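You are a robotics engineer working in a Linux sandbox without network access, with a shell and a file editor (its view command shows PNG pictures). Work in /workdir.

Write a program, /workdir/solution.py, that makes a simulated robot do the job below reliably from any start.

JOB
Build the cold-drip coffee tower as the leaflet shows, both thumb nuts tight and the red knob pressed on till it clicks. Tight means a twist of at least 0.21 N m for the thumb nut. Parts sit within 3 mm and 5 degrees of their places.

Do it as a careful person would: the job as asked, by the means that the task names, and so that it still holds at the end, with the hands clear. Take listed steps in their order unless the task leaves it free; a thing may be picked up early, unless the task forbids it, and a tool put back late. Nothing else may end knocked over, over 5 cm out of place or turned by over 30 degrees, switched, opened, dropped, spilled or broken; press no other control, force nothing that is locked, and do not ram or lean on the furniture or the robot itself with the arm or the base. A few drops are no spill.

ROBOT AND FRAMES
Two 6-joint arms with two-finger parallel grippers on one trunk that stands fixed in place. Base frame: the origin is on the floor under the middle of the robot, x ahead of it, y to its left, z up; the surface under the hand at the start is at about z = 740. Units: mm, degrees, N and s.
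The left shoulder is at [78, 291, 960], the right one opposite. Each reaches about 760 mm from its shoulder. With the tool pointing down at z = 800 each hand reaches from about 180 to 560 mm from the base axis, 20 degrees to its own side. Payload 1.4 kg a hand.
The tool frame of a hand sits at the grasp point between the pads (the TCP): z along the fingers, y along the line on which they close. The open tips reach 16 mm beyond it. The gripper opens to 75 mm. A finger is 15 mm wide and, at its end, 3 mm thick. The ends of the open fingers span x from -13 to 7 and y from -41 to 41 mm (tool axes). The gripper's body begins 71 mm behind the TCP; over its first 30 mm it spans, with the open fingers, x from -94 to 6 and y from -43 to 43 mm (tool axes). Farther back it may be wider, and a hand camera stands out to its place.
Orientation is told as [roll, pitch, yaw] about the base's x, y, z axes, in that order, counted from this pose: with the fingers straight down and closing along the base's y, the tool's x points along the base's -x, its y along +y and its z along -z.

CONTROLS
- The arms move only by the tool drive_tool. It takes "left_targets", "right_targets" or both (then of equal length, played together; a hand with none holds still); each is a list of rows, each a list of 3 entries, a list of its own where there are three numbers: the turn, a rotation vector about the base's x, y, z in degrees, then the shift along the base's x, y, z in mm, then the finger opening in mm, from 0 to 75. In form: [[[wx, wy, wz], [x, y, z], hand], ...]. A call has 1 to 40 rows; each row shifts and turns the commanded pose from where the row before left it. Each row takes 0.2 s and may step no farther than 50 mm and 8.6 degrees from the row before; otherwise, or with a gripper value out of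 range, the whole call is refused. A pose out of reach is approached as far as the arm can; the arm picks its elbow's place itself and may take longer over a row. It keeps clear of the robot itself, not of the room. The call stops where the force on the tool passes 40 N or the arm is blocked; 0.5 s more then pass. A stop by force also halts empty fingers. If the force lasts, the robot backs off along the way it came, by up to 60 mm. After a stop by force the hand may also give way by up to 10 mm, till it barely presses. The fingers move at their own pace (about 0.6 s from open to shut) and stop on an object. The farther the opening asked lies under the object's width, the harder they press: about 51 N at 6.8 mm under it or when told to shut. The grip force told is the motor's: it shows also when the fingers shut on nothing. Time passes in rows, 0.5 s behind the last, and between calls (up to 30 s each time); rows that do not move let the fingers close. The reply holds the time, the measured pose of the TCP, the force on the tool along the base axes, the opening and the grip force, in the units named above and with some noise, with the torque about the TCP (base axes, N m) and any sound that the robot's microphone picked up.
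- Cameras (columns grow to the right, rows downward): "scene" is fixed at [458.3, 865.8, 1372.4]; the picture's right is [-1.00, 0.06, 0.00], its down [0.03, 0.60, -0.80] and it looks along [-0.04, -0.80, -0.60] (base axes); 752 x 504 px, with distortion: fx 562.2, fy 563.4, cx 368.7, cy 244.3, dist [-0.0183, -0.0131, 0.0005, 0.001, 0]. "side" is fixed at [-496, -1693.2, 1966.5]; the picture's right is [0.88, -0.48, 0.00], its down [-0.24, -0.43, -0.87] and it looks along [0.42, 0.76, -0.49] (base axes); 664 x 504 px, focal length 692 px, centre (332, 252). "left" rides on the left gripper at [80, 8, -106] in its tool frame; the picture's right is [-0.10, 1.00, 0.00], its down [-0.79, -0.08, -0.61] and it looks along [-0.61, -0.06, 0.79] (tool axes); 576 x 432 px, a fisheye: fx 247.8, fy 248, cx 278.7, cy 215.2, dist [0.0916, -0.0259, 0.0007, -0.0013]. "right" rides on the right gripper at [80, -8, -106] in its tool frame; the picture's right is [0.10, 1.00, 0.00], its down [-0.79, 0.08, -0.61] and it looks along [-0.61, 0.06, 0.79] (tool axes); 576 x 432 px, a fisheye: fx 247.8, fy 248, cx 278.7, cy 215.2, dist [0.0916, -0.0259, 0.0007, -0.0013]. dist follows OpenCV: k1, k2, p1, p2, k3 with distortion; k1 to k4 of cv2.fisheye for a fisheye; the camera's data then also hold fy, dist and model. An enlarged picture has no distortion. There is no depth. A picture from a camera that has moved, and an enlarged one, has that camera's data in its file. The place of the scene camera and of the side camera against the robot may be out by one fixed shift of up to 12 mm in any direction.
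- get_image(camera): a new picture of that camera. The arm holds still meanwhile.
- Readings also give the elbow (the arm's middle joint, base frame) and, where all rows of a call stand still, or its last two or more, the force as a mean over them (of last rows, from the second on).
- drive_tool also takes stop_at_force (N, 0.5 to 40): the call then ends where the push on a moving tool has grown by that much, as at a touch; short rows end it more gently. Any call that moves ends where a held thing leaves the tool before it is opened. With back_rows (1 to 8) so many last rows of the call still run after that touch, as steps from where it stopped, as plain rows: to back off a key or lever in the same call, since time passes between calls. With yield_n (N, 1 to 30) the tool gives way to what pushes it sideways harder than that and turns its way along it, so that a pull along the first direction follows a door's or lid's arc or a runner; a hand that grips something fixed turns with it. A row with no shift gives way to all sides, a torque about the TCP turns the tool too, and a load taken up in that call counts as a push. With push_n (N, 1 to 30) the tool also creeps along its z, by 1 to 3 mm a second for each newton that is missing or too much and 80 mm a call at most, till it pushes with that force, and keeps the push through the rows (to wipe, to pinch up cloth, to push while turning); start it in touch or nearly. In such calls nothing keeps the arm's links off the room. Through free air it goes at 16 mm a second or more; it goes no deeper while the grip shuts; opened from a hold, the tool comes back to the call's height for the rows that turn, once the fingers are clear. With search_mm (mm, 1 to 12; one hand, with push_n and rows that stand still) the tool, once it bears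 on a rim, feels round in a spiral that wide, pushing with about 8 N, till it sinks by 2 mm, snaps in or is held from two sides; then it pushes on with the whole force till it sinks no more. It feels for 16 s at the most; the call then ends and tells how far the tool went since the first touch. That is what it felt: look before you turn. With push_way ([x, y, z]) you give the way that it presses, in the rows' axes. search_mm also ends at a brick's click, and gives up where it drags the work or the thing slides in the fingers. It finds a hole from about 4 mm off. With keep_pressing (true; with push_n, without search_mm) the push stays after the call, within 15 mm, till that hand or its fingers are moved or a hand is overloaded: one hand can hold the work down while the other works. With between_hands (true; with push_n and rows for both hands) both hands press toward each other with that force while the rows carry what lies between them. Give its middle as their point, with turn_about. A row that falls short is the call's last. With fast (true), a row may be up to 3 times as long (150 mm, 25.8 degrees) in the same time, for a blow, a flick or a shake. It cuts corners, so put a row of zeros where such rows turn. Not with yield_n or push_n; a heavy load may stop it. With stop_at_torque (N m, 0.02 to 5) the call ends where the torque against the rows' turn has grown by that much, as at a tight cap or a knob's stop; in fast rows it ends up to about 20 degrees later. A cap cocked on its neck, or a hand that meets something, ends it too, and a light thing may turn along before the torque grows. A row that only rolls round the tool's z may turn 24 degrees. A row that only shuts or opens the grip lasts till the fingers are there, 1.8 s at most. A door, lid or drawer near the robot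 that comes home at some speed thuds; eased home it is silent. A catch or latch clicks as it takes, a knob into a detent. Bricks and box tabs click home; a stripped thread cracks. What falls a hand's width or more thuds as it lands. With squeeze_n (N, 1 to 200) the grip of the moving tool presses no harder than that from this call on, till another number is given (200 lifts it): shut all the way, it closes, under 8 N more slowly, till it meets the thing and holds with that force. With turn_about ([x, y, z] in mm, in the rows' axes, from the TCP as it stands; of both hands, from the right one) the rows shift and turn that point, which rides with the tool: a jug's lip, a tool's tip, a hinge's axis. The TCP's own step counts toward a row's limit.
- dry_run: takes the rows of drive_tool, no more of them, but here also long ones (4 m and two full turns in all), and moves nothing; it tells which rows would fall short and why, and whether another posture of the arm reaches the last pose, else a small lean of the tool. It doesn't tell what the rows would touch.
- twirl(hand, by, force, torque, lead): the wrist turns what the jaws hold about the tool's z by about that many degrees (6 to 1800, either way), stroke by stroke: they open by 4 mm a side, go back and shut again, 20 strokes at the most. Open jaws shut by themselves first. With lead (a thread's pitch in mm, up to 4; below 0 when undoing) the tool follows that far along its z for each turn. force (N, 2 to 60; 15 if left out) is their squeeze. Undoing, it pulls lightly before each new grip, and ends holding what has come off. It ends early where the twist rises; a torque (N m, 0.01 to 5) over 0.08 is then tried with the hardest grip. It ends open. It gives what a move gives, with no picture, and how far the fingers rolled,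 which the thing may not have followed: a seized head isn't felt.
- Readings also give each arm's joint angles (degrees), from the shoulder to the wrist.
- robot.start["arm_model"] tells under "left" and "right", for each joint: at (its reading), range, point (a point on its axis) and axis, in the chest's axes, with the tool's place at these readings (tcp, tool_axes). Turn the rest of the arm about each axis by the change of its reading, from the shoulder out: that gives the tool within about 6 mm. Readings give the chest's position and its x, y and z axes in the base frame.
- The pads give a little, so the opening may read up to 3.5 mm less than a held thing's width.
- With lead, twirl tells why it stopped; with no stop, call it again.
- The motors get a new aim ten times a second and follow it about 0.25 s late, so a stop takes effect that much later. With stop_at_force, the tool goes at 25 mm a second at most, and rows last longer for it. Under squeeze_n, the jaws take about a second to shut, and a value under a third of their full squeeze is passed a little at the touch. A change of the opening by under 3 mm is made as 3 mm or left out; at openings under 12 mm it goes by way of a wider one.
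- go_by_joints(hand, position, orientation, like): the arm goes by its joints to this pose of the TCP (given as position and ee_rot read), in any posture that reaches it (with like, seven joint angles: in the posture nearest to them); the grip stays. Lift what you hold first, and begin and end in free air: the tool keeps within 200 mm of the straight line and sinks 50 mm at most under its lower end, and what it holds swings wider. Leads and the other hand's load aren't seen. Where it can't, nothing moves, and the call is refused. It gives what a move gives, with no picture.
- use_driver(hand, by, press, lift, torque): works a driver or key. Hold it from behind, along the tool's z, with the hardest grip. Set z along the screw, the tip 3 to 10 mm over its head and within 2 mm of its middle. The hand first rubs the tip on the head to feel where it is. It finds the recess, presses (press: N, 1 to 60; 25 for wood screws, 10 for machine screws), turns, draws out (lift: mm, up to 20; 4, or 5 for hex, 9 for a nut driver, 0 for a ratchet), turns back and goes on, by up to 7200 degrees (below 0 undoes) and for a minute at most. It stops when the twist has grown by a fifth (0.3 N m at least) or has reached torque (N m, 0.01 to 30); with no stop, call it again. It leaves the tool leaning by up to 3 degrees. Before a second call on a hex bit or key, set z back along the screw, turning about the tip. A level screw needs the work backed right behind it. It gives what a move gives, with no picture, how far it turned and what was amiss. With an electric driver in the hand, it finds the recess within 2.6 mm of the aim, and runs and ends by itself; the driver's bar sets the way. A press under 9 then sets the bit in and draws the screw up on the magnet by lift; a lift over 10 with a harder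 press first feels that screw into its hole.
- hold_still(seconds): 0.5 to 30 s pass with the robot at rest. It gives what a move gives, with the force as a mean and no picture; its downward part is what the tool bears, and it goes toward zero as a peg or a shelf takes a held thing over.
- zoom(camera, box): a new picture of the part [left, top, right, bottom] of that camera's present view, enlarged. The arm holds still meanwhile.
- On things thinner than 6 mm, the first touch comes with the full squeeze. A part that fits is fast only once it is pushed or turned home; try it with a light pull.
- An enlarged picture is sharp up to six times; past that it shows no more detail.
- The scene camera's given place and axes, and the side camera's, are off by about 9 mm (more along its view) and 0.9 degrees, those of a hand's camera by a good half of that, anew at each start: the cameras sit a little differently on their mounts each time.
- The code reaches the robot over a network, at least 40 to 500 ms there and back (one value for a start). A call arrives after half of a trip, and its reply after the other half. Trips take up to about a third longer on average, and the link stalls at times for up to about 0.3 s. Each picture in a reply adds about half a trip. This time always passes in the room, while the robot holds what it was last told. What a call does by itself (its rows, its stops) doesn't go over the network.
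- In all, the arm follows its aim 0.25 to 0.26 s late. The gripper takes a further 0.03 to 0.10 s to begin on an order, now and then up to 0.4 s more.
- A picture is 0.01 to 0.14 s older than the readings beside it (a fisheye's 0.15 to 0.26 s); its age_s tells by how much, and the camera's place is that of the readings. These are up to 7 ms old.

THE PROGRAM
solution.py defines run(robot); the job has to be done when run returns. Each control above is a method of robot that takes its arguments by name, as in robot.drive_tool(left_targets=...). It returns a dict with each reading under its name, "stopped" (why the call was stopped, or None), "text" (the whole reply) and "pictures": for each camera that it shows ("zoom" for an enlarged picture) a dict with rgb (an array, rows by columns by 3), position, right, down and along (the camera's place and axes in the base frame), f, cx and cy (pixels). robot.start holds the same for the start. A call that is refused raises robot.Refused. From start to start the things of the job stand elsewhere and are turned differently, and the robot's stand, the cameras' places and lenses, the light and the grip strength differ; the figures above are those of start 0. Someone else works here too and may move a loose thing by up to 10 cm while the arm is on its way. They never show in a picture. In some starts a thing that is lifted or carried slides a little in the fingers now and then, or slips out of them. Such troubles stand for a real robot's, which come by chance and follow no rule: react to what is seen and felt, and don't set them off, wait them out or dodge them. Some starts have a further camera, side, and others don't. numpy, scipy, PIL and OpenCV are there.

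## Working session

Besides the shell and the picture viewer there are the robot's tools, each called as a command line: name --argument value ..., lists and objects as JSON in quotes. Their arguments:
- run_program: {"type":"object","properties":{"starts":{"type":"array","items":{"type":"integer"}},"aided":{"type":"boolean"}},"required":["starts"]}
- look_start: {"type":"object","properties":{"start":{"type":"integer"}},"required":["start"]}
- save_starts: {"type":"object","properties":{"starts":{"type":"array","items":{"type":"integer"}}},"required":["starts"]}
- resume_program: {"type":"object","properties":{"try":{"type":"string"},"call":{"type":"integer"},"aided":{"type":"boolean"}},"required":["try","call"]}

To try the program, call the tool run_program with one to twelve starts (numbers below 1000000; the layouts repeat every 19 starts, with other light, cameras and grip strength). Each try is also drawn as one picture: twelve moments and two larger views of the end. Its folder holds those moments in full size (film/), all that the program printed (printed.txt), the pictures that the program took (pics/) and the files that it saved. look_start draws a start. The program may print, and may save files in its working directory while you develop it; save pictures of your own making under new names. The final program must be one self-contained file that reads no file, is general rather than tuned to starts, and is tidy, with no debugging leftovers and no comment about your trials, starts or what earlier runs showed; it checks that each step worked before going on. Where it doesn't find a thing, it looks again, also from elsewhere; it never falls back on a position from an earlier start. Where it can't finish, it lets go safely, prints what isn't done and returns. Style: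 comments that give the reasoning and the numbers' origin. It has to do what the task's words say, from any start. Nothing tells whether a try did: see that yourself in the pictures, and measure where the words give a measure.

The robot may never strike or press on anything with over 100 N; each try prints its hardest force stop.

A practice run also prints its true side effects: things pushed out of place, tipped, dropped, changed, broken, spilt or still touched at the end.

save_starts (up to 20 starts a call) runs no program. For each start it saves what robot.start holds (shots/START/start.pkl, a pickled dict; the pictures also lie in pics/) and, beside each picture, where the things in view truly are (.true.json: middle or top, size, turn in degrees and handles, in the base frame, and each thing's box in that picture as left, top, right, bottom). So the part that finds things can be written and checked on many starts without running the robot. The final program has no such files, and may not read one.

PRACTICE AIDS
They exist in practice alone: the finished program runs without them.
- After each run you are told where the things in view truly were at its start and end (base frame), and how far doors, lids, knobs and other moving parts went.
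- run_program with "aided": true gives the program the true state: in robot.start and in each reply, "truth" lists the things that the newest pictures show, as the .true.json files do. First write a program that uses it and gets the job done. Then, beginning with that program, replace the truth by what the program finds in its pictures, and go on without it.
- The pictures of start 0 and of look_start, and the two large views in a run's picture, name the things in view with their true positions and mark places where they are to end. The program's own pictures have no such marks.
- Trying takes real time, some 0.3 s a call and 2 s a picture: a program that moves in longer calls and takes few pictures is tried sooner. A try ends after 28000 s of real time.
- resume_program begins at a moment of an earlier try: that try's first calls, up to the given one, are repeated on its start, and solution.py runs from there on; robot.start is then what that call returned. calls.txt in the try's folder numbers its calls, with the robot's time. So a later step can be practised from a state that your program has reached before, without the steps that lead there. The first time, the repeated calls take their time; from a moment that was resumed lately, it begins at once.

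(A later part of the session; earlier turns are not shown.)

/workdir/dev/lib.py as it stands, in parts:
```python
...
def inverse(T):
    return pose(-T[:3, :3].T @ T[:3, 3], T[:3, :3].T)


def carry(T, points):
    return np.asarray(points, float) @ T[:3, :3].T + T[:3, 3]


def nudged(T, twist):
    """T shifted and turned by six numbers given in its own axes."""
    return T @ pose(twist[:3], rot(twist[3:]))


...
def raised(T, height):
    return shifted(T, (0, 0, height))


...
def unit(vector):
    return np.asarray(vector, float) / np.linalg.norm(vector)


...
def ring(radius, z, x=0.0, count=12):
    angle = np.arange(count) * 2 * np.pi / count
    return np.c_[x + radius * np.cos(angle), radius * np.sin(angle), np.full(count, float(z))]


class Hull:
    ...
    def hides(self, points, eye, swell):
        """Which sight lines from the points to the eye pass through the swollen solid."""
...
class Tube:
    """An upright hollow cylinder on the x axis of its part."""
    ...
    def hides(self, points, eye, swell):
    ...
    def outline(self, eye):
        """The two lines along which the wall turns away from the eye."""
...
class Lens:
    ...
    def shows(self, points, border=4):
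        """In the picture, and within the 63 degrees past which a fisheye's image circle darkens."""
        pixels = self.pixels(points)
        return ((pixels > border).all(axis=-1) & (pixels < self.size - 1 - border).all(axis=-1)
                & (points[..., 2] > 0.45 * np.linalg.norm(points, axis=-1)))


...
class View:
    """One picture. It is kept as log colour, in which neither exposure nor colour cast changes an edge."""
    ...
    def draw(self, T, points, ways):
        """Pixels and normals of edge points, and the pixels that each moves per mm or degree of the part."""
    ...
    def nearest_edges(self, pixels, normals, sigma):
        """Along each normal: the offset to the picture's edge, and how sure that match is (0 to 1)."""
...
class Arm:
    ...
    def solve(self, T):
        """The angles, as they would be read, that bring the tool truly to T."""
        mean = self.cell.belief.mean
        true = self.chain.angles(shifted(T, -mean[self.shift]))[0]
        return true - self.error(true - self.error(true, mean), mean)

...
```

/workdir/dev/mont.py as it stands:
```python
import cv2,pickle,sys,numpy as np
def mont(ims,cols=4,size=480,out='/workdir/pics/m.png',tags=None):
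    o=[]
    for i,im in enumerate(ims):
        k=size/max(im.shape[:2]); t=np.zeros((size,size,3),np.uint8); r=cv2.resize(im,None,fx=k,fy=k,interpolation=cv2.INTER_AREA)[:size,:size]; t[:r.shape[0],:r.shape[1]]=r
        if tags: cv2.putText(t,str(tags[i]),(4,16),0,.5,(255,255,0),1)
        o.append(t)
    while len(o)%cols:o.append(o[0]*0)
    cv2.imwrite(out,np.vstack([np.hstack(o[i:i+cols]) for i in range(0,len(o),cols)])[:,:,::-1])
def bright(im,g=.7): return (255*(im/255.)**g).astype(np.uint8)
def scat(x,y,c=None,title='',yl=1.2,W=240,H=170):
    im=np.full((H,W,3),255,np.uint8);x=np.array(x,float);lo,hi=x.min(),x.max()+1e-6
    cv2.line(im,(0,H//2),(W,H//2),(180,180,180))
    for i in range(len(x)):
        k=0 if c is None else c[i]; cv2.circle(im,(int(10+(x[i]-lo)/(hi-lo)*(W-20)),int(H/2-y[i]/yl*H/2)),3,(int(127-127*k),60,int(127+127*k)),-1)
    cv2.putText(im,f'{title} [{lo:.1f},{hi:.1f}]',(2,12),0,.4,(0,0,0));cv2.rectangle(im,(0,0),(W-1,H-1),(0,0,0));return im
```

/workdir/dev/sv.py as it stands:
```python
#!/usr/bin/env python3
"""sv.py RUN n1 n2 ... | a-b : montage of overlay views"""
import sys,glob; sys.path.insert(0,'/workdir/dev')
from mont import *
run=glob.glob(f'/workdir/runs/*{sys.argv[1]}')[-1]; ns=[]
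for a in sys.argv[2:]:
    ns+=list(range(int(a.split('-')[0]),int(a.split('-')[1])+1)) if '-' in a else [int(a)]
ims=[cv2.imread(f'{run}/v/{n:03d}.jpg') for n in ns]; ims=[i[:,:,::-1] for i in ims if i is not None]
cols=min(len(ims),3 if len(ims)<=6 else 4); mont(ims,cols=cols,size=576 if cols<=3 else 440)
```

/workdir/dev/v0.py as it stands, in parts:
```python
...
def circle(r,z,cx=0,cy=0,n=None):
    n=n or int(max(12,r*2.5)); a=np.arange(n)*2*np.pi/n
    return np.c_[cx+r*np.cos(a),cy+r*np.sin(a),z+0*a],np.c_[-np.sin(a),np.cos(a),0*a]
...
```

View /workdir/pics/m.png

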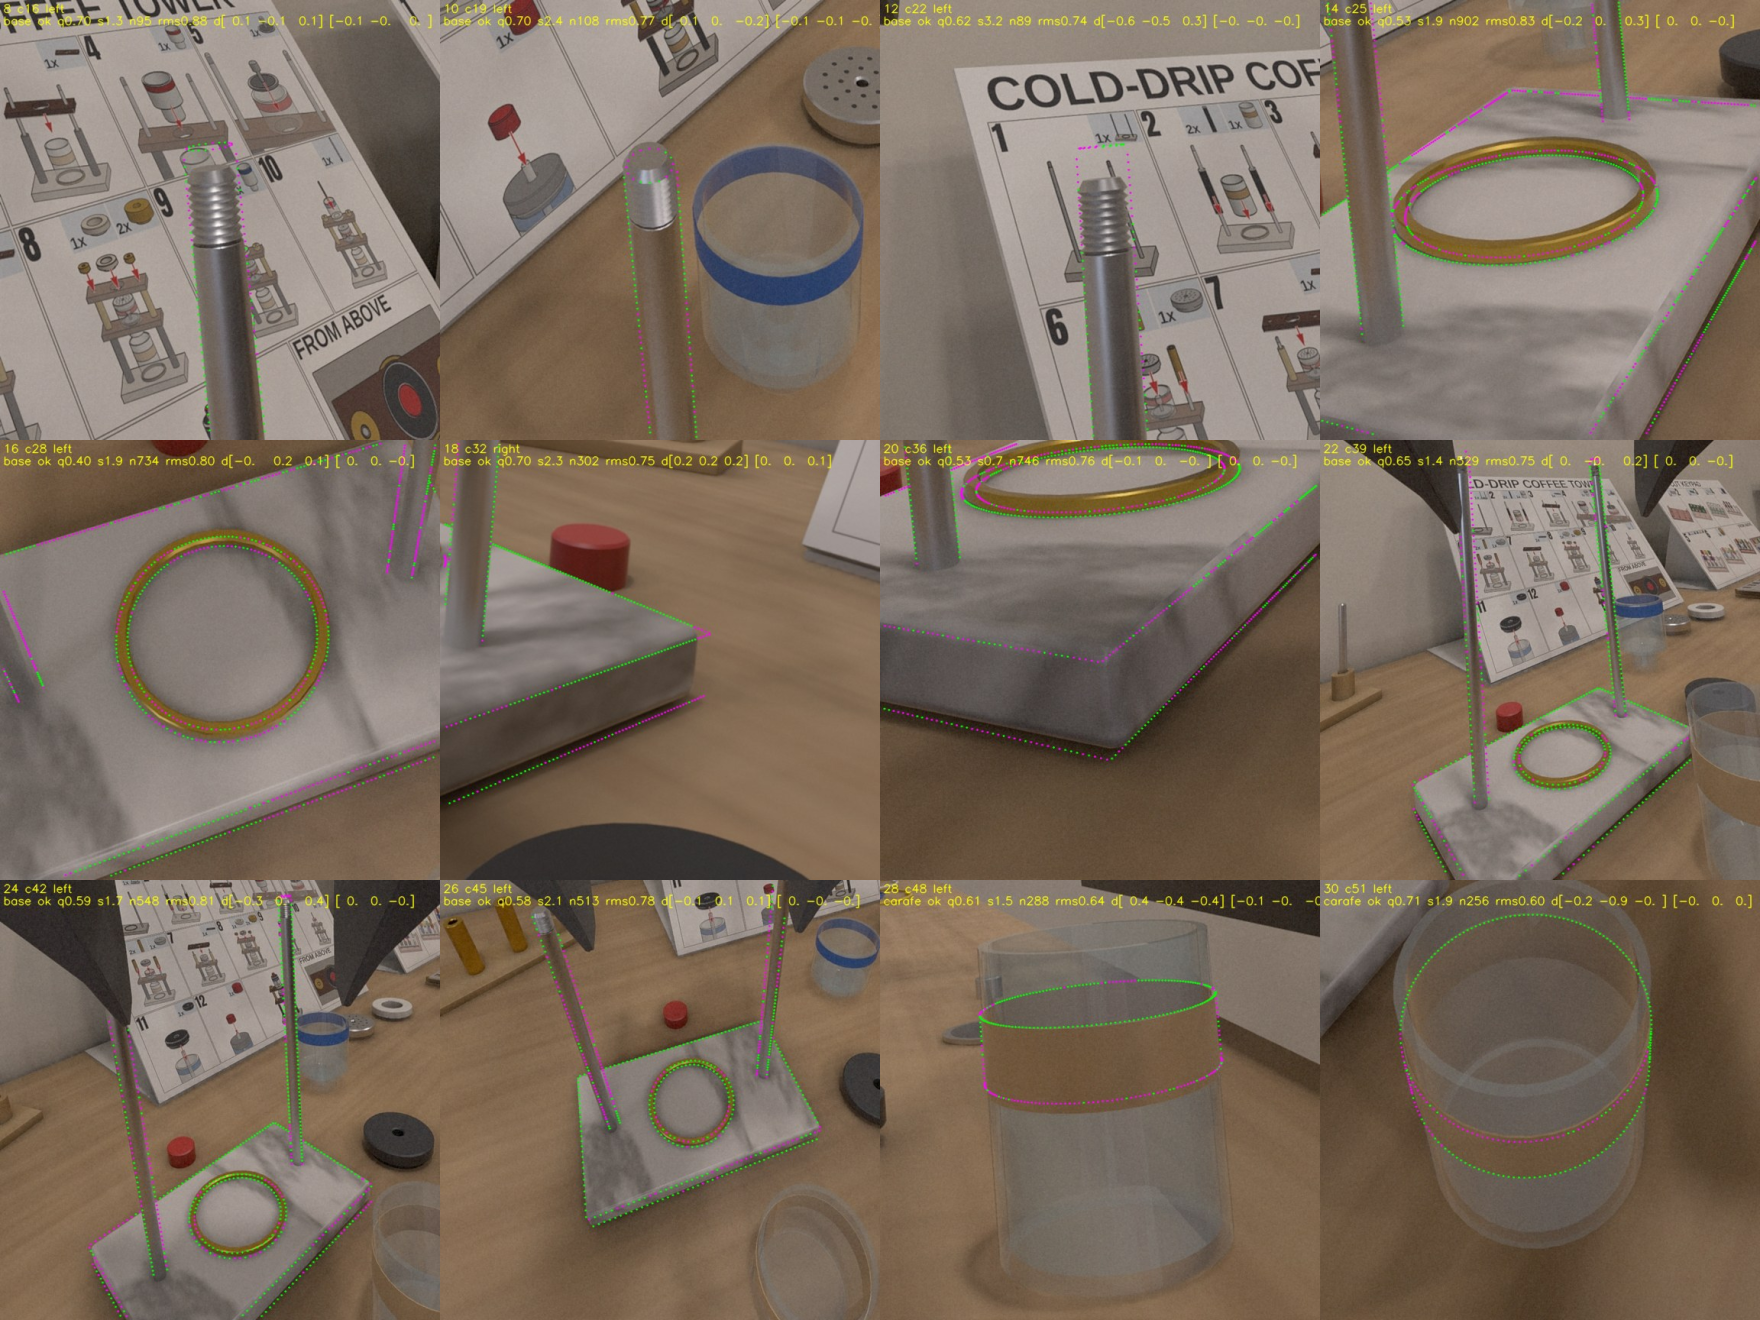

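```bash
cd /workdir && python3 dev/sv.py 013_start0 32 34 36 38 40 42 44 46 48 50 52 54 && cp pics/m.png pics/m1.png && python3 dev/sv.py 013_start0 56 58 60 62 64 66 68 70 72 76 78 80
```

```text
(no output)
```

View /workdir/pics/m1.png

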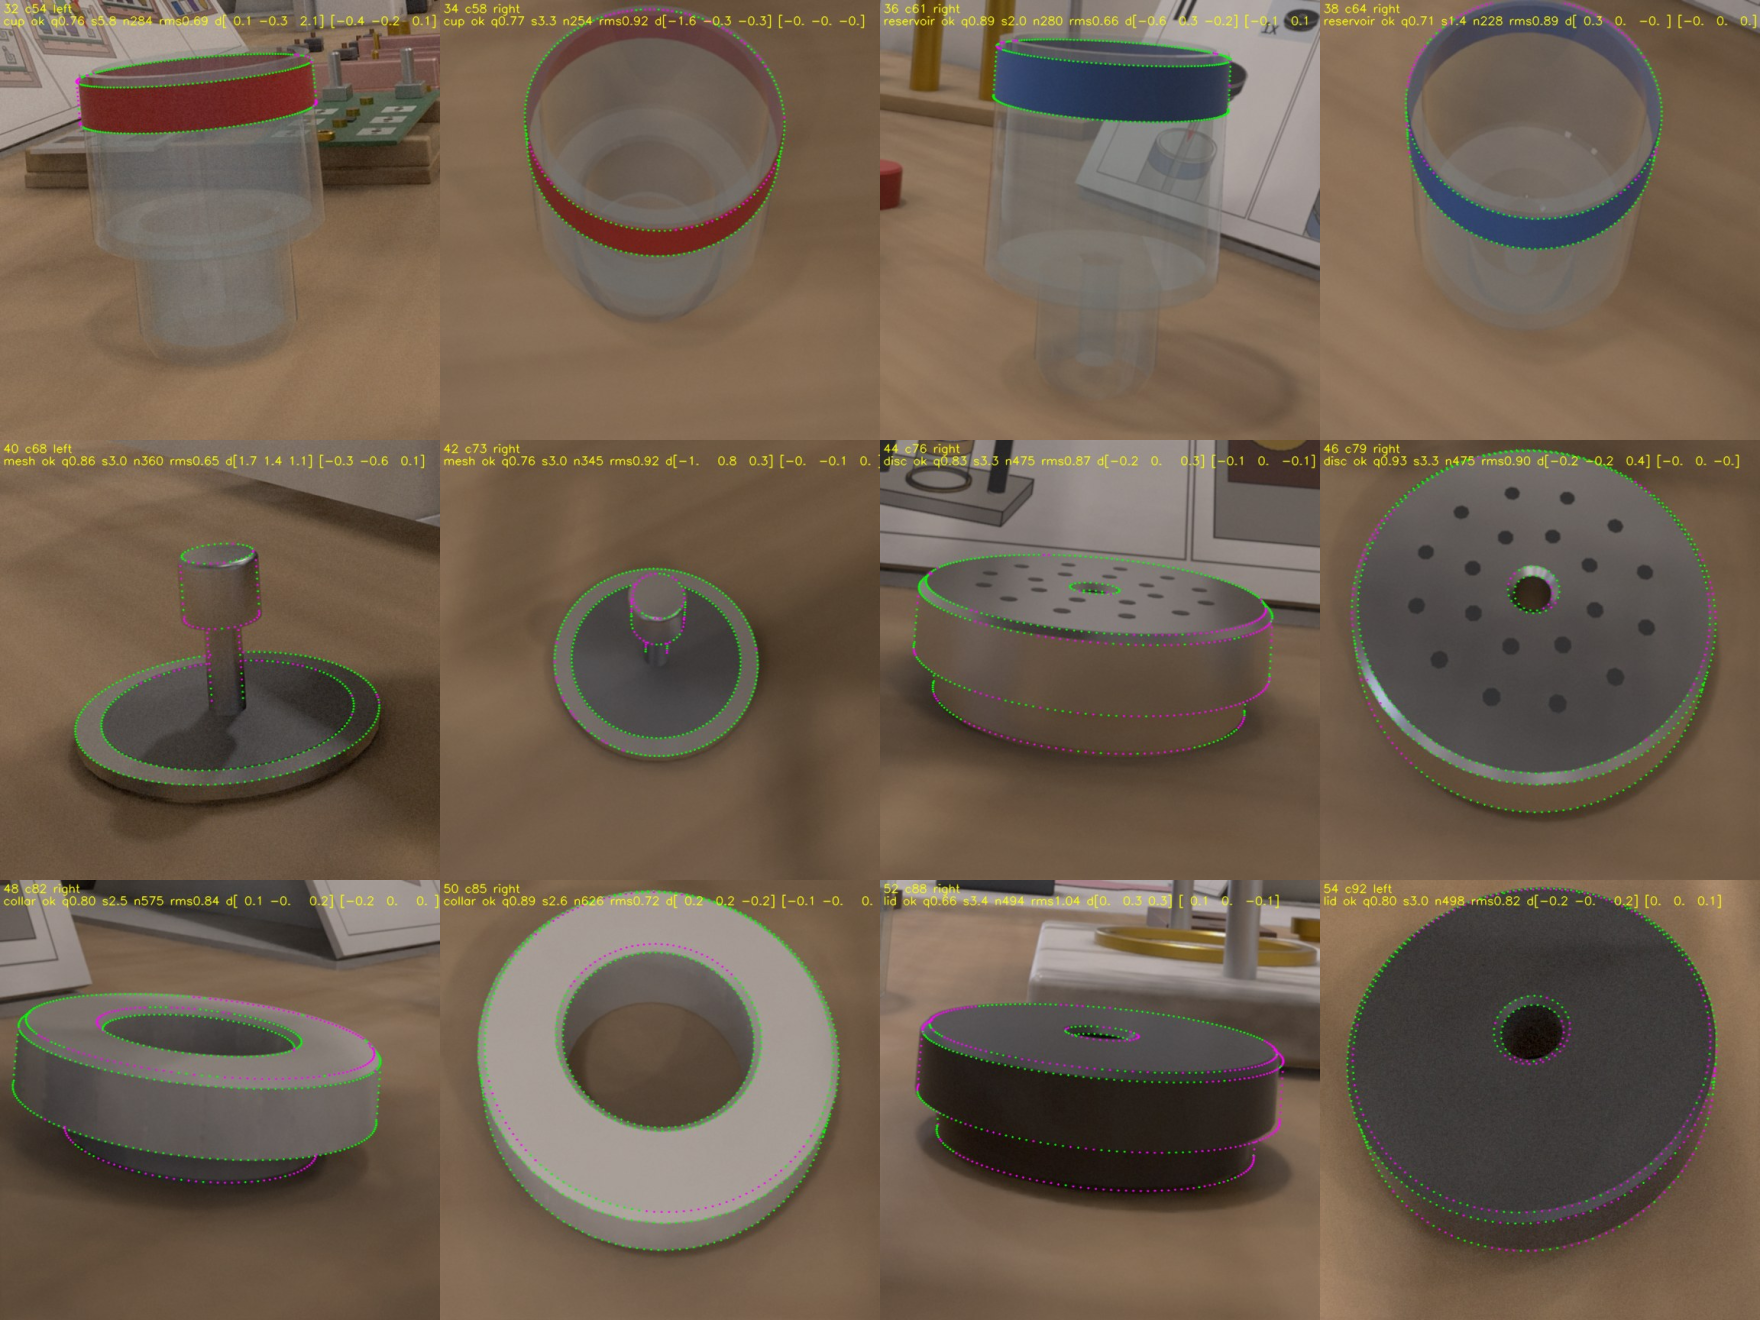

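View /workdir/pics/m.png

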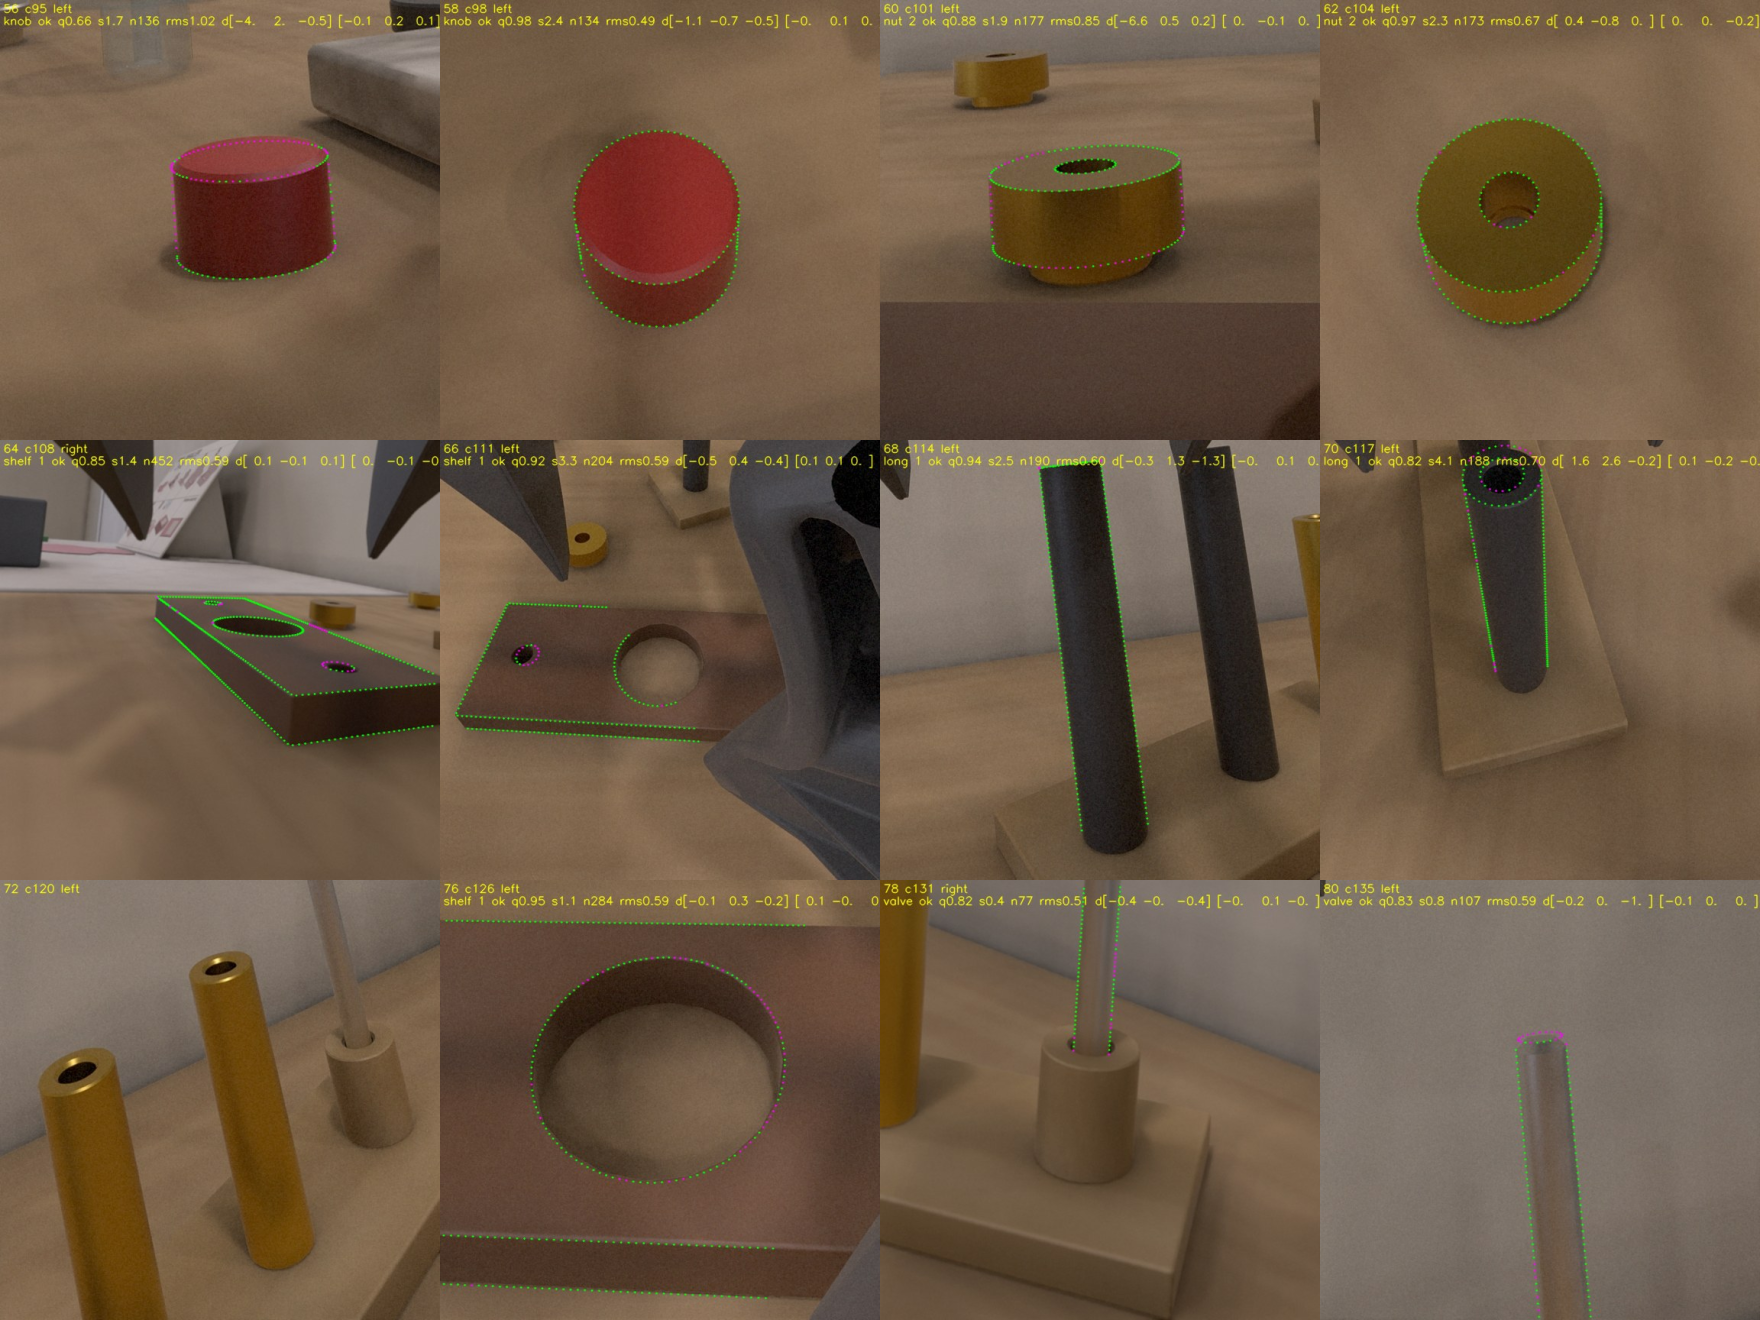

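```bash
cd /workdir && cat > dev/dims.py <<'E'
import sys,pickle,glob; sys.path.insert(0,'/workdir/dev')
from lib import *
from mont import *
np.set_printoptions(precision=2,suppress=True,linewidth=200)
def load(n,run='013_start0'):
    d=pickle.load(open(f'/workdir/runs/{run}/v/{n:03d}.pkl','rb')); v=View(None,d['picture']); v.d=d; return v
def bundle(views,name,model,p0,sig,dz=0,show=True,wide=5,rs=.5):
    """model(p,eye)-> points,ways (fixed count), seen mask"""
    keys=list(p0); p=np.array([p0[k] for k in keys],float); P0=p.copy(); S=np.array([sig.get(k,1.) for k in keys])
    Ts=[inverse(v.d['pose'])@raised(v.d['bodies'][name],dz) for v in views]; tw=np.zeros((len(views),6)); n=len(p)
    for sigma in list(np.geomspace(wide,1,10))+[1,1]:
        N=n+6*len(views); H=np.zeros((N,N)); g=np.zeros(N); H[:n,:n]=np.diag(1/S**2); g[:n]=(P0-p)/S**2; info=[]
        for i,v in enumerate(views):
            T=nudged(Ts[i],tw[i]); eye=inverse(T)[:3,3]
            pts,ways,seen=model(dict(zip(keys,p)),eye); seen=seen&v.lens.shows(carry(T,pts))
            if 'hide' in dir(v): seen&=~v.hide(carry(T,pts))
            px,nm,sl=v.draw(T,pts[seen],ways[seen]); off,sure=v.nearest_edges(px,nm,sigma)
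            J=np.zeros((len(px),N)); J[:,n+6*i:n+6*i+6]=sl
            for k in range(n):
                q=p.copy(); q[k]+=.01; J[:,k]=(sl[:,:3]*(model(dict(zip(keys,q)),eye)[0]-pts)[seen]).sum(1)/.01
            w=sure*.2/.5**2; H+=(J.T*w)@J; g+=J.T@(w*off)
            pr=1/np.array([4,4,4,rs,rs,rs])**2; s=slice(n+6*i,n+6*i+6); H[s,s]+=np.diag(pr); g[s]-=pr*tw[i]
            info.append((px,sure,off))
        x=np.linalg.solve(H,g); p+=x[:n]; tw+=x[n:].reshape(-1,6)
    sd=np.sqrt(np.diag(np.linalg.inv(H)))
    print(name,' '.join(f'{k}={a:.2f}±{b:.2f}' for k,a,b in zip(keys,p,sd)))
    ims=[]
    for v,(px,sure,off),t in zip(views,info,tw):
        print('   q%.2f rms%.2f'%(sure.mean(),np.sqrt((sure*off**2).sum()/sure.sum())),t)
        im=bright(v.d['picture']['rgb'])
        for u,w in zip(px,sure): cv2.circle(im,(int(u[0]*8),int(u[1]*8)),5,(0,255,0) if w>.5 else (255,0,255),-1,cv2.LINE_AA,3)
        ims.append(im[::-1,::-1].copy())
    return ims
def lathe(circles,tubes,count=120):
    def model(p,eye):
        ev=lambda e:[eval(x,{},p) if isinstance(x,str) else x for x in e]
        tb=[Tube(*ev(t)) for t in tubes]; P=[];W=[]
        for c in circles:
            P.append(ring(*ev(c),count=count)); W.append(np.cross((0,0,1),ring(1,0,count=count)))
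        for t,t0 in zip(tb,tubes):
            for a,b in t.outline(eye):
                P.append(np.linspace(a,b,20)); W.append(np.tile((0,0,1.),(20,1)))
        P=np.vstack(P);W=np.vstack(W); hid=np.zeros(len(P),bool)
        for t in tb: hid|=t.hides(P,eye,-.15)
        return P,W,~hid
    return model
def basemodel(p,eye):
    P=[];W=[];V=[]; r=p['r']; top=p['top']
    # slab, rounded edges
    L,B=p['L']-r,p['B']-r
    for z,up in((top-r,1),(top-p['t']+r,-1)):
        for a,b,out in(((-L+4,-B),(L-4,-B),(0,-1,0)),((-L+4,B),(L-4,B),(0,1,0)),((-L,-B+4),(-L,B-4),(-1,0,0)),((L,-B+4),(L,B-4),(1,0,0))):
            c=np.linspace((*a,z),(*b,z),80); w=unit(c[-1]-c[0]); out=np.array(out,float)
            nrm=np.cross(w,eye-c); nrm/=np.linalg.norm(nrm,axis=1)[:,None]; nrm*=np.sign(nrm@(out+(0,0,up)))[:,None]
            sil=(nrm@out>0)&(nrm[:,2]*up>0)
            P.append(c+r*nrm);W.append(np.tile(w,(80,1)));V.append(sil)
    for sx,sy in itertools.product((1,-1),(1,-1)):
        c=np.linspace((sx*L,sy*B,top-p['t']+3),(sx*L,sy*B,top-3),12); nrm=np.cross((0,0,1),eye-c); nrm/=np.linalg.norm(nrm,axis=1)[:,None]; nrm*=np.sign(nrm@(sx,sy,0))[:,None]
        P.append(c+r*nrm);W.append(np.tile((0,0,1.),(12,1)));V.append((nrm[:,0]*sx>0)&(nrm[:,1]*sy>0))
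    c=ring(p['R'],top+p['rz'],count=150); w=np.cross((0,0,1),ring(1,0,count=150)); nrm=np.cross(w,eye-c); nrm/=np.linalg.norm(nrm,axis=1)[:,None]
    for s in(1,-1): P.append(c+s*p['rr']*nrm);W.append(w);V.append(np.ones(150,bool))
    rods=[Tube(0,p['rod'],top,p['H']-p['th']-1,x) for x in(-p['X'],p['X'])]
    for t in rods:
        for a,b in t.outline(eye): P.append(np.linspace(a,b,150));W.append(np.tile((0,0,1.),(150,1)));V.append(np.ones(150,bool))
        for rr,z in((p['tip'],p['H']),(p['rod'],top),(p['rod'],p['H']-p['th'])):
            P.append(ring(rr,z,t.x,30));W.append(np.cross((0,0,1),ring(1,0,count=30)));V.append(np.ones(30,bool))
    P=np.vstack(P);W=np.vstack(W);V=np.concatenate(V)
    for t in rods: V&=~Tube(0,p['rod'],top,p['H']-2,t.x).hides(P,eye,-.15)
    return P,W,V
if __name__=='__main__':
    w=sys.argv[1]
    if w=='base':
        ims=bundle([load(n) for n in(8,12,14,16,18,20,22,24,26)],'base',basemodel,dict(top=14,t=14,r=2,L=85,B=50,R=31.5,rr=2,rz=1.5,rod=4,H=219,th=11,tip=2.8,X=60),dict(top=.01,X=.01,H=3,th=2,L=.5,B=.5),wide=8)
        mont(ims,3,576)
E
python3 dev/dims.py base
```

```text
base top=14.00±0.01 t=14.84±0.07 r=2.02±0.15 L=82.42±0.06 B=48.44±0.05 R=30.19±0.02 rr=1.52±0.01 rz=1.19±0.03 rod=3.60±0.01 H=213.40±0.14 th=10.49±0.06 tip=2.72±0.07 X=60.00±0.01
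   q0.69 rms0.59 [-2.37 -0.6   6.94  0.43  0.02 -0.01]
   q0.83 rms0.54 [ 0.91  1.33  4.59 -0.52  0.01 -0.02]
   q0.79 rms0.64 [-4.84 -3.15  4.14 -0.34 -0.47  0.6 ]
   q0.69 rms0.63 [-0.71 -3.61 10.57  0.73  0.32  0.8 ]
   q0.67 rms0.53 [ 1.41  2.33 -0.49  1.11 -0.98 -1.84]
   q0.80 rms0.58 [-6.37 -4.82  3.79 -0.53 -0.33  0.6 ]
   q0.86 rms0.49 [-2.96 -4.68  4.7  -0.2  -0.07  0.74]
   q0.87 rms0.50 [-2.45 -4.4   7.13 -0.18 -0.15  0.67]
   q0.89 rms0.54 [-1.1  -4.64 12.07 -0.06  0.46  0.82]
```

View /workdir/pics/m.png

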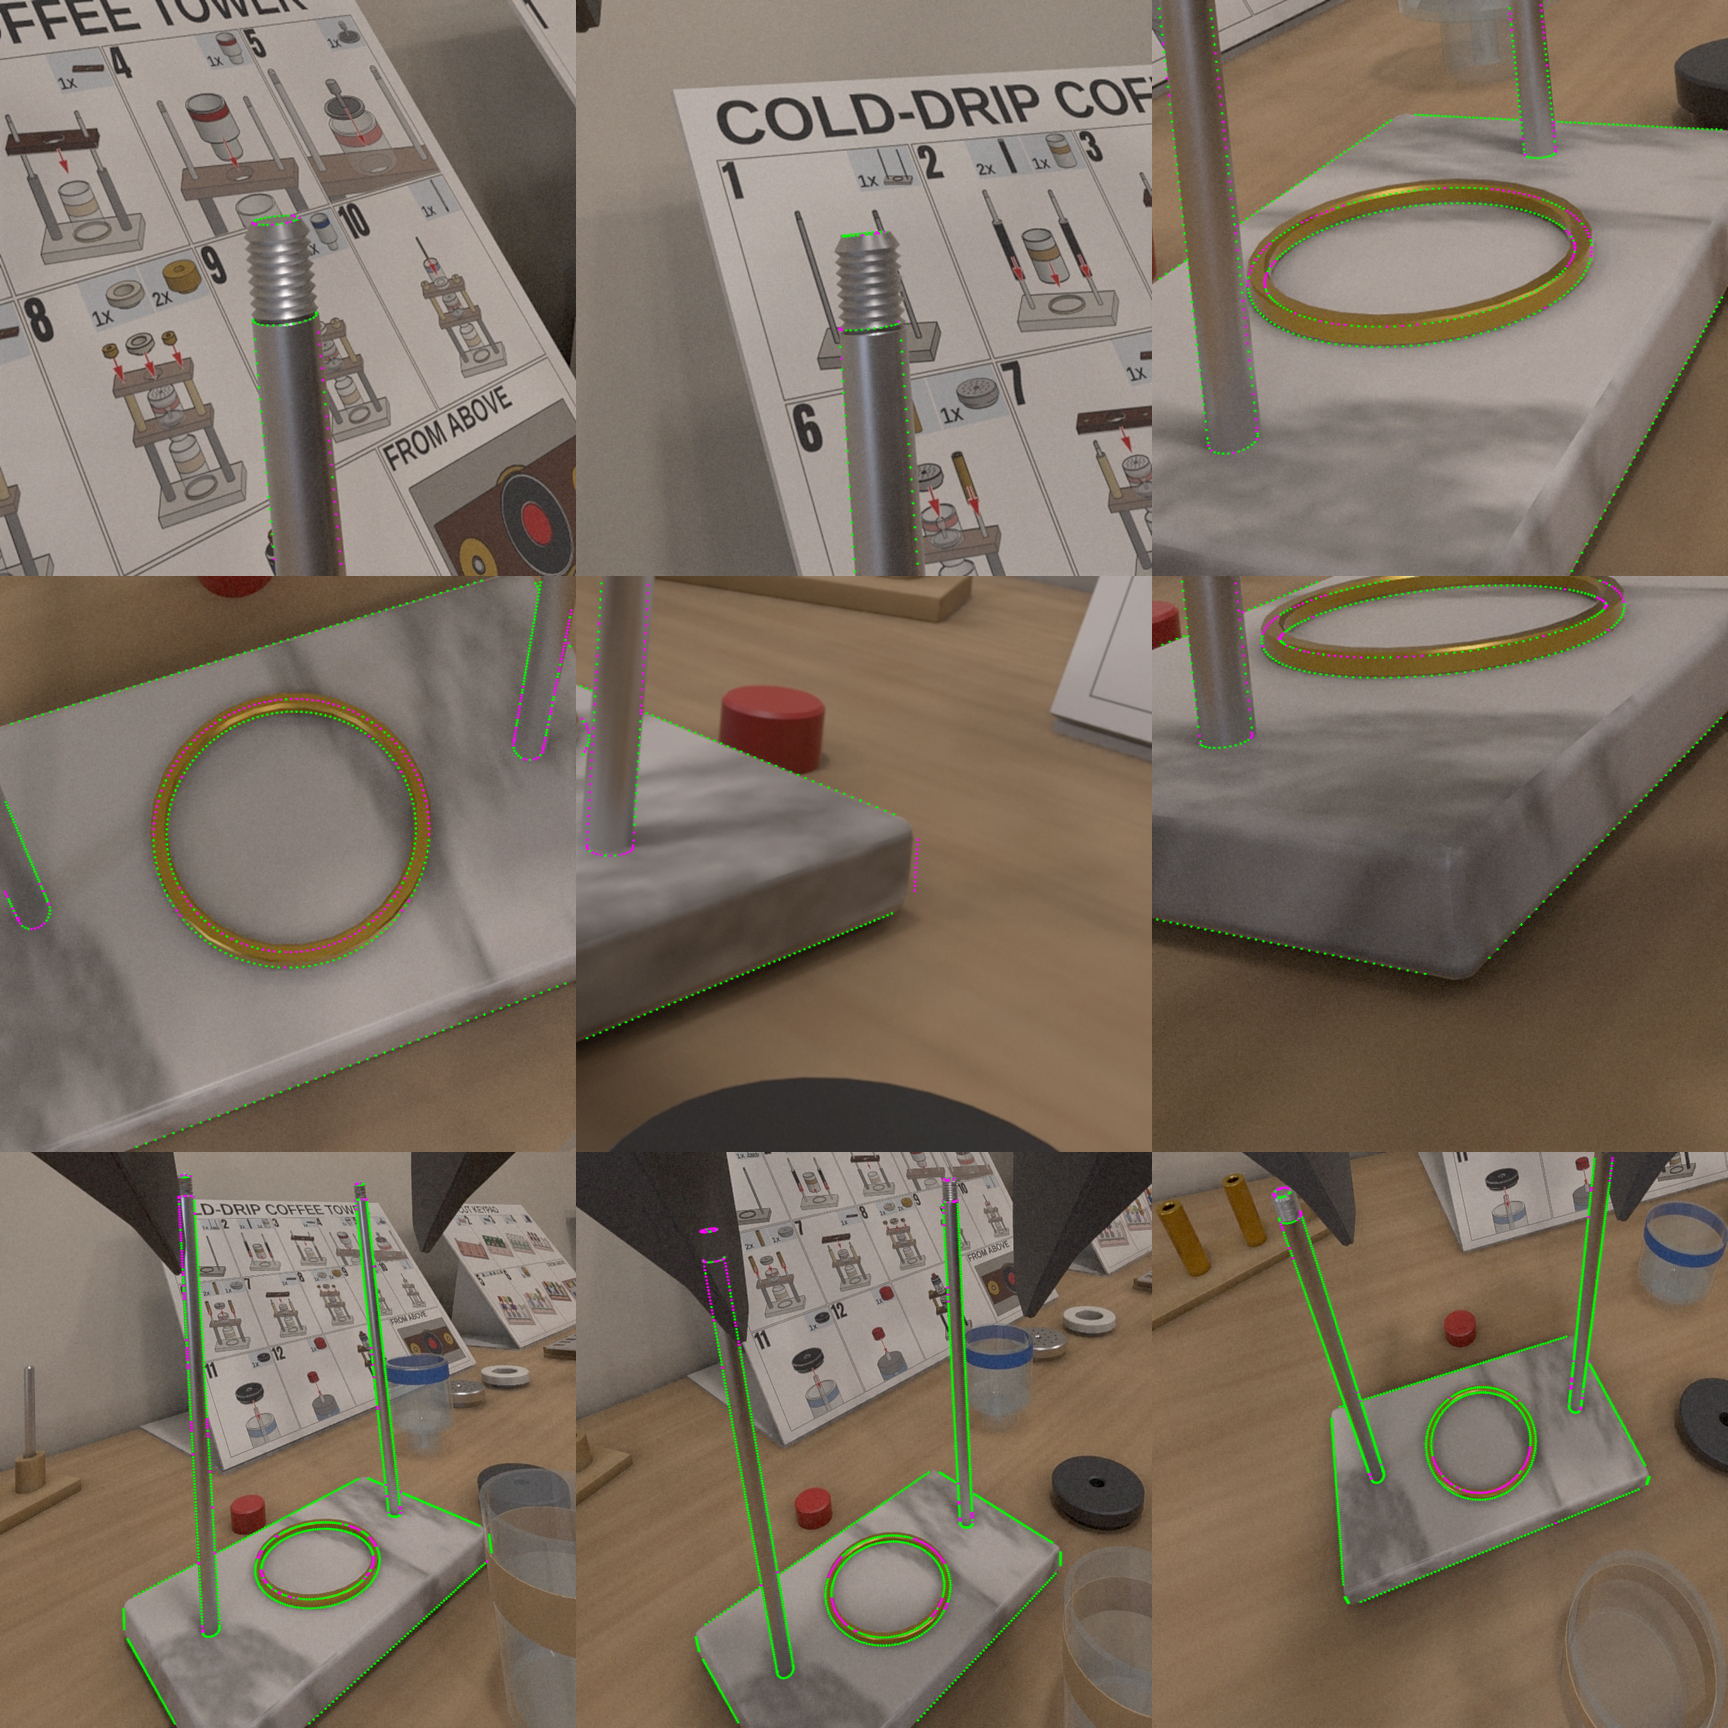

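```bash
cd /workdir && python3 - <<'E'
import re
s=open('dev/dims.py').read()
a=s.index("    c=ring(p['R']"); b=s.index("    rods=[")
s=s[:a]+"""    rg=Tube(p['Ri'],p['Ro'],top-1,top+p['rh']-.5)
    for rr,z in((p['Ri'],top),(p['Ro'],top),(p['Ri']+p['ci'],top+p['rh']),(p['Ro']-p['co'],top+p['rh'])):
        c=ring(rr,z,count=150);P.append(c);W.append(np.cross((0,0,1),ring(1,0,count=150)));V.append(~rg.hides(c,eye,-.15))
"""+s[b:]
s=s[:s.index("if __name__")]+'''if __name__=='__main__':
    w=sys.argv[1]; L=lambda *n:[load(k) for k in n]
    if w=='base':
        ims=bundle(L(8,12,14,16,18,20,22,24,26),'base',basemodel,dict(top=16,t=16,r=2,L=85,B=50,Ri=29.5,Ro=33,rh=3.5,ci=.3,co=.3,rod=3.8,H=222,th=11,tip=2.8,X=62),dict(top=.01,H=3,th=2,L=.01,B=.5),wide=10,rs=1)
        mont([ims[i] for i in(2,3,4,5,0,8)],3,576)
    if w=='caps':
        ims=[]
        for nm,vs,sp,bo in(('disc',(44,46),24.5,3),('collar',(48,50),19.5,15),('lid',(52,54),24.5,4.8)):
            ims+=bundle(L(*vs),nm,lathe([(28,'z1'),(28,'17-c'),('28-c',17),('b+cb',17),('b','17-cb'),('sp','zs'),('b',0)],[('b',28,'z1','17-c'),('b+cb','28-c','17-c',17),('b','sp',0,'z1')]),dict(z1=7,c=1,b=bo,cb=.8,sp=sp,zs=1),{})
        mont(ims,3,576)
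    if w=='rest':
        ims=[]
        for nm,vs,b0,b1 in(('carafe',(28,30),40,58),('cup',(32,34),54,64),('reservoir',(36,38),66,76)):
            ims+=bundle(L(*vs),nm,lathe([('R',b1),('R','b0')],[('R-.4','R','b0',b1)]),dict(R=28.4,b0=b0),dict(R=.01),wide=8)
        bundle(L(40,42),'mesh',lathe([(24,3),('ri',3),('rk','zk'),('rk-.5','H'),(24,'z0')],[(0,24,0,3),(0,'rs',3,'zk'),(0,'rk','zk','H-.5')]),dict(ri=20,rk=6,zk=18,H=28,rs=3,z0=0.3),{})
        bundle(L(56,58),'knob',lathe([('R',0),('R','H-c'),('R-c','H')],[(0,'R',0,'H-c'),(0,'R-c','H-c','H')]),dict(R=12,H=14,c=1),dict(R=.01))
        bundle(L(60,62),'nut 2',lathe([('R',14),('R','z1'),('b',14),('rb',0)],[('b','R','z1',14),('b','rb',0,'z1')]),dict(R=14,z1=4,b=4.5,rb=9),dict(R=.01))
        mont(ims,3,576)
'''
open('dev/dims.py','w').write(s)
E
python3 dev/dims.py rest; python3 dev/dims.py caps; python3 dev/dims.py base; python3 - <<'E'
import json
for t in json.load(open('/workdir/shots/0/pics/000_scene.true.json'))['things']: print({k:v for k,v in t.items() if k!='box'})
E
```

```text
carafe R=28.40±0.01 b0=40.00±0.04
   q0.90 rms0.31 [-0.74 -2.79 -0.51 -0.63  0.09 -0.  ]
   q0.97 rms0.36 [ 0.43 -0.39 -0.63  0.59 -0.02  0.  ]
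cup R=28.40±0.01 b0=54.00±0.04
   q0.95 rms0.22 [ 2.54  1.19 -0.25 -0.07 -0.35 -0.  ]
   q0.95 rms0.38 [ 0.05 -0.61 -0.16 -0.59 -0.11  0.  ]
reservoir R=28.40±0.01 b0=63.99±0.04
   q0.91 rms0.42 [-0.39  1.05 -0.16 -0.06  0.3  -0.  ]
   q0.97 rms0.45 [ 0.03  0.14 -1.23 -0.24  0.25 -0.  ]
mesh ri=20.00±0.02 rk=6.50±0.01 zk=18.00±0.03 H=27.91±0.03 rs=3.01±0.02 z0=0.15±0.03
   q0.91 rms0.52 [ 0.82 -0.04 -0.29 -0.01 -0.45 -0.  ]
   q0.78 rms0.54 [-0.16 -1.1   1.94 -0.21 -0.86  0.  ]
knob R=12.00±0.01 H=14.05±0.03 c=1.02±0.01
   q0.96 rms0.28 [-1.12 -2.91 -0.86 -0.88  0.51  0.  ]
   q0.88 rms0.41 [-0.17  0.09  0.39  0.22 -0.23 -0.  ]
nut 2 R=14.01±0.01 z1=4.03±0.02 b=4.52±0.01 rb=8.56±0.04
   q0.93 rms0.49 [-1.35 -0.33  0.36  0.18 -0.19 -0.  ]
   q0.94 rms0.60 [-0.09 -0.15  0.32  0.15  0.09  0.  ]
disc z1=6.91±0.02 c=1.04±0.01 b=2.88±0.01 cb=1.08±0.01 sp=24.43±0.03 zs=0.45±0.03
   q0.89 rms0.40 [-0.13  0.41 -0.05 -0.16 -0.17 -0.  ]
   q0.96 rms0.42 [-0.19 -0.07  0.16 -0.03  0.24  0.  ]
collar z1=6.91±0.02 c=1.03±0.01 b=14.99±0.01 cb=1.04±0.01 sp=19.20±0.09 zs=1.12±0.05
   q0.86 rms0.28 [ 0.   -0.11  0.12 -0.34  0.11 -0.  ]
   q0.87 rms0.42 [ 0.02  0.12  0.19  0.11 -0.23  0.  ]
lid z1=6.96±0.02 c=1.03±0.01 b=4.64±0.01 cb=1.04±0.01 sp=24.11±0.03 zs=0.23±0.03
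   q0.87 rms0.48 [ 1.17 -0.21 -0.05  0.12 -0.15 -0.  ]
   q0.91 rms0.43 [-0.31  0.1  -0.07  0.43  0.12  0.  ]
base top=16.00±0.01 t=15.88±0.06 r=2.48±0.13 L=85.00±0.01 B=50.03±0.03 Ri=29.77±0.04 Ro=32.57±0.03 rh=3.22±0.02 ci=-0.66±0.03 co=0.03±0.03 rod=3.57±0.01 H=221.58±0.14 th=11.03±0.07 tip=3.06±0.07 X=62.22±0.04
   q0.47 rms0.85 [ 3.34 13.58 -1.13  0.66  2.1   0.92]
   q0.58 rms0.57 [-0.39 -5.78  2.54  1.67 -1.08  0.39]
   q0.76 rms0.59 [ 2.25  0.84 -1.05 -0.34 -0.46  0.5 ]
   q0.71 rms0.61 [ 0.11  1.   -0.83  1.1   0.89  0.97]
   q0.64 rms0.55 [-6.36  7.82 -5.83  1.39 -1.17 -2.12]
   q0.79 rms0.65 [ 0.39 -0.31 -0.21 -0.48 -0.21  0.77]
   q0.89 rms0.55 [ 1.76  1.69 -1.72 -0.36  0.19  1.23]
   q0.88 rms0.56 [ 1.33  0.8  -1.34 -0.58  0.18  0.86]
   q0.92 rms0.57 [-0.19  0.11  0.53 -0.29  0.47  0.83]
{'name': 'dripper base', 'centre': [381.0, 41.0, 852.0], 'size': [170.0, 100.0, 223.0], 'yaw': -92.0, 'tilt': 0, 'foot_top_z': [740.0, 963.0]}
{'name': 'long spacer', 'centre': [570.0, 311.0, 800.0], 'size': [18.0, 18.0, 100.0], 'yaw': -67.0, 'tilt': 0, 'foot_top_z': [750.0, 850.0]}
{'name': 'short spacer', 'centre': [609.0, 219.0, 785.0], 'size': [18.0, 18.0, 70.0], 'yaw': -67.0, 'tilt': 0, 'foot_top_z': [750.0, 820.0]}
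{'name': 'walnut shelf', 'centre': [433.0, 332.0, 746.0], 'size': [160.0, 56.0, 12.0], 'yaw': -93.0, 'tilt': 0, 'foot_top_z': [740.0, 752.0]}
{'name': 'long spacer', 'centre': [589.0, 265.0, 800.0], 'size': [18.0, 18.0, 100.0], 'yaw': -67.0, 'tilt': 0, 'foot_top_z': [750.0, 850.0]}
{'name': 'short spacer', 'centre': [628.0, 173.0, 785.0], 'size': [18.0, 18.0, 70.0], 'yaw': -67.0, 'tilt': 0, 'foot_top_z': [750.0, 820.0]}
{'name': 'walnut shelf', 'centre': [212.0, 304.0, 746.0], 'size': [160.0, 56.0, 12.0], 'yaw': 80.0, 'tilt': 0, 'foot_top_z': [740.0, 752.0]}
{'name': 'coffee carafe', 'centre': [263.0, 16.0, 777.0], 'size': [56.0, 56.0, 74.0], 'yaw': 3.0, 'tilt': 0, 'foot_top_z': [740.0, 814.0]}
{'name': 'filter cup', 'centre': [350.0, -361.0, 773.0], 'size': [57.0, 57.0, 66.0], 'yaw': -100.0, 'tilt': 0, 'foot_top_z': [740.0, 806.0]}
{'name': 'mesh filter', 'centre': [255.0, -249.0, 754.0], 'size': [48.0, 48.0, 28.0], 'yaw': -115.0, 'tilt': 0, 'foot_top_z': [740.0, 768.0]}
{'name': 'shower disc', 'centre': [488.0, -273.0, 748.0], 'size': [56.0, 56.0, 17.0], 'yaw': -101.0, 'tilt': 0, 'foot_top_z': [740.0, 757.0]}
{'name': 'seat collar', 'centre': [476.0, -358.0, 748.0], 'size': [56.0, 56.0, 17.0], 'yaw': -3.0, 'tilt': 0, 'foot_top_z': [740.0, 757.0]}
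{'name': 'water reservoir', 'centre': [442.0, -139.0, 779.0], 'size': [57.0, 57.0, 78.0], 'yaw': -32.0, 'tilt': 0, 'foot_top_z': [740.0, 818.0]}
{'name': 'valve rod', 'centre': [648.0, 127.0, 799.0], 'size': [8.0, 8.0, 98.0], 'yaw': -67.0, 'tilt': 0, 'foot_top_z': [750.0, 848.0]}
{'name': 'reservoir lid', 'centre': [339.0, -104.0, 748.0], 'size': [56.0, 56.0, 17.0], 'yaw': 123.0, 'tilt': 0, 'foot_top_z': [740.0, 757.0]}
{'name': 'thumb nut', 'centre': [660.0, 437.0, 747.0], 'size': [28.0, 28.0, 14.0], 'yaw': 158.0, 'tilt': 0, 'foot_top_z': [740.0, 754.0]}
```

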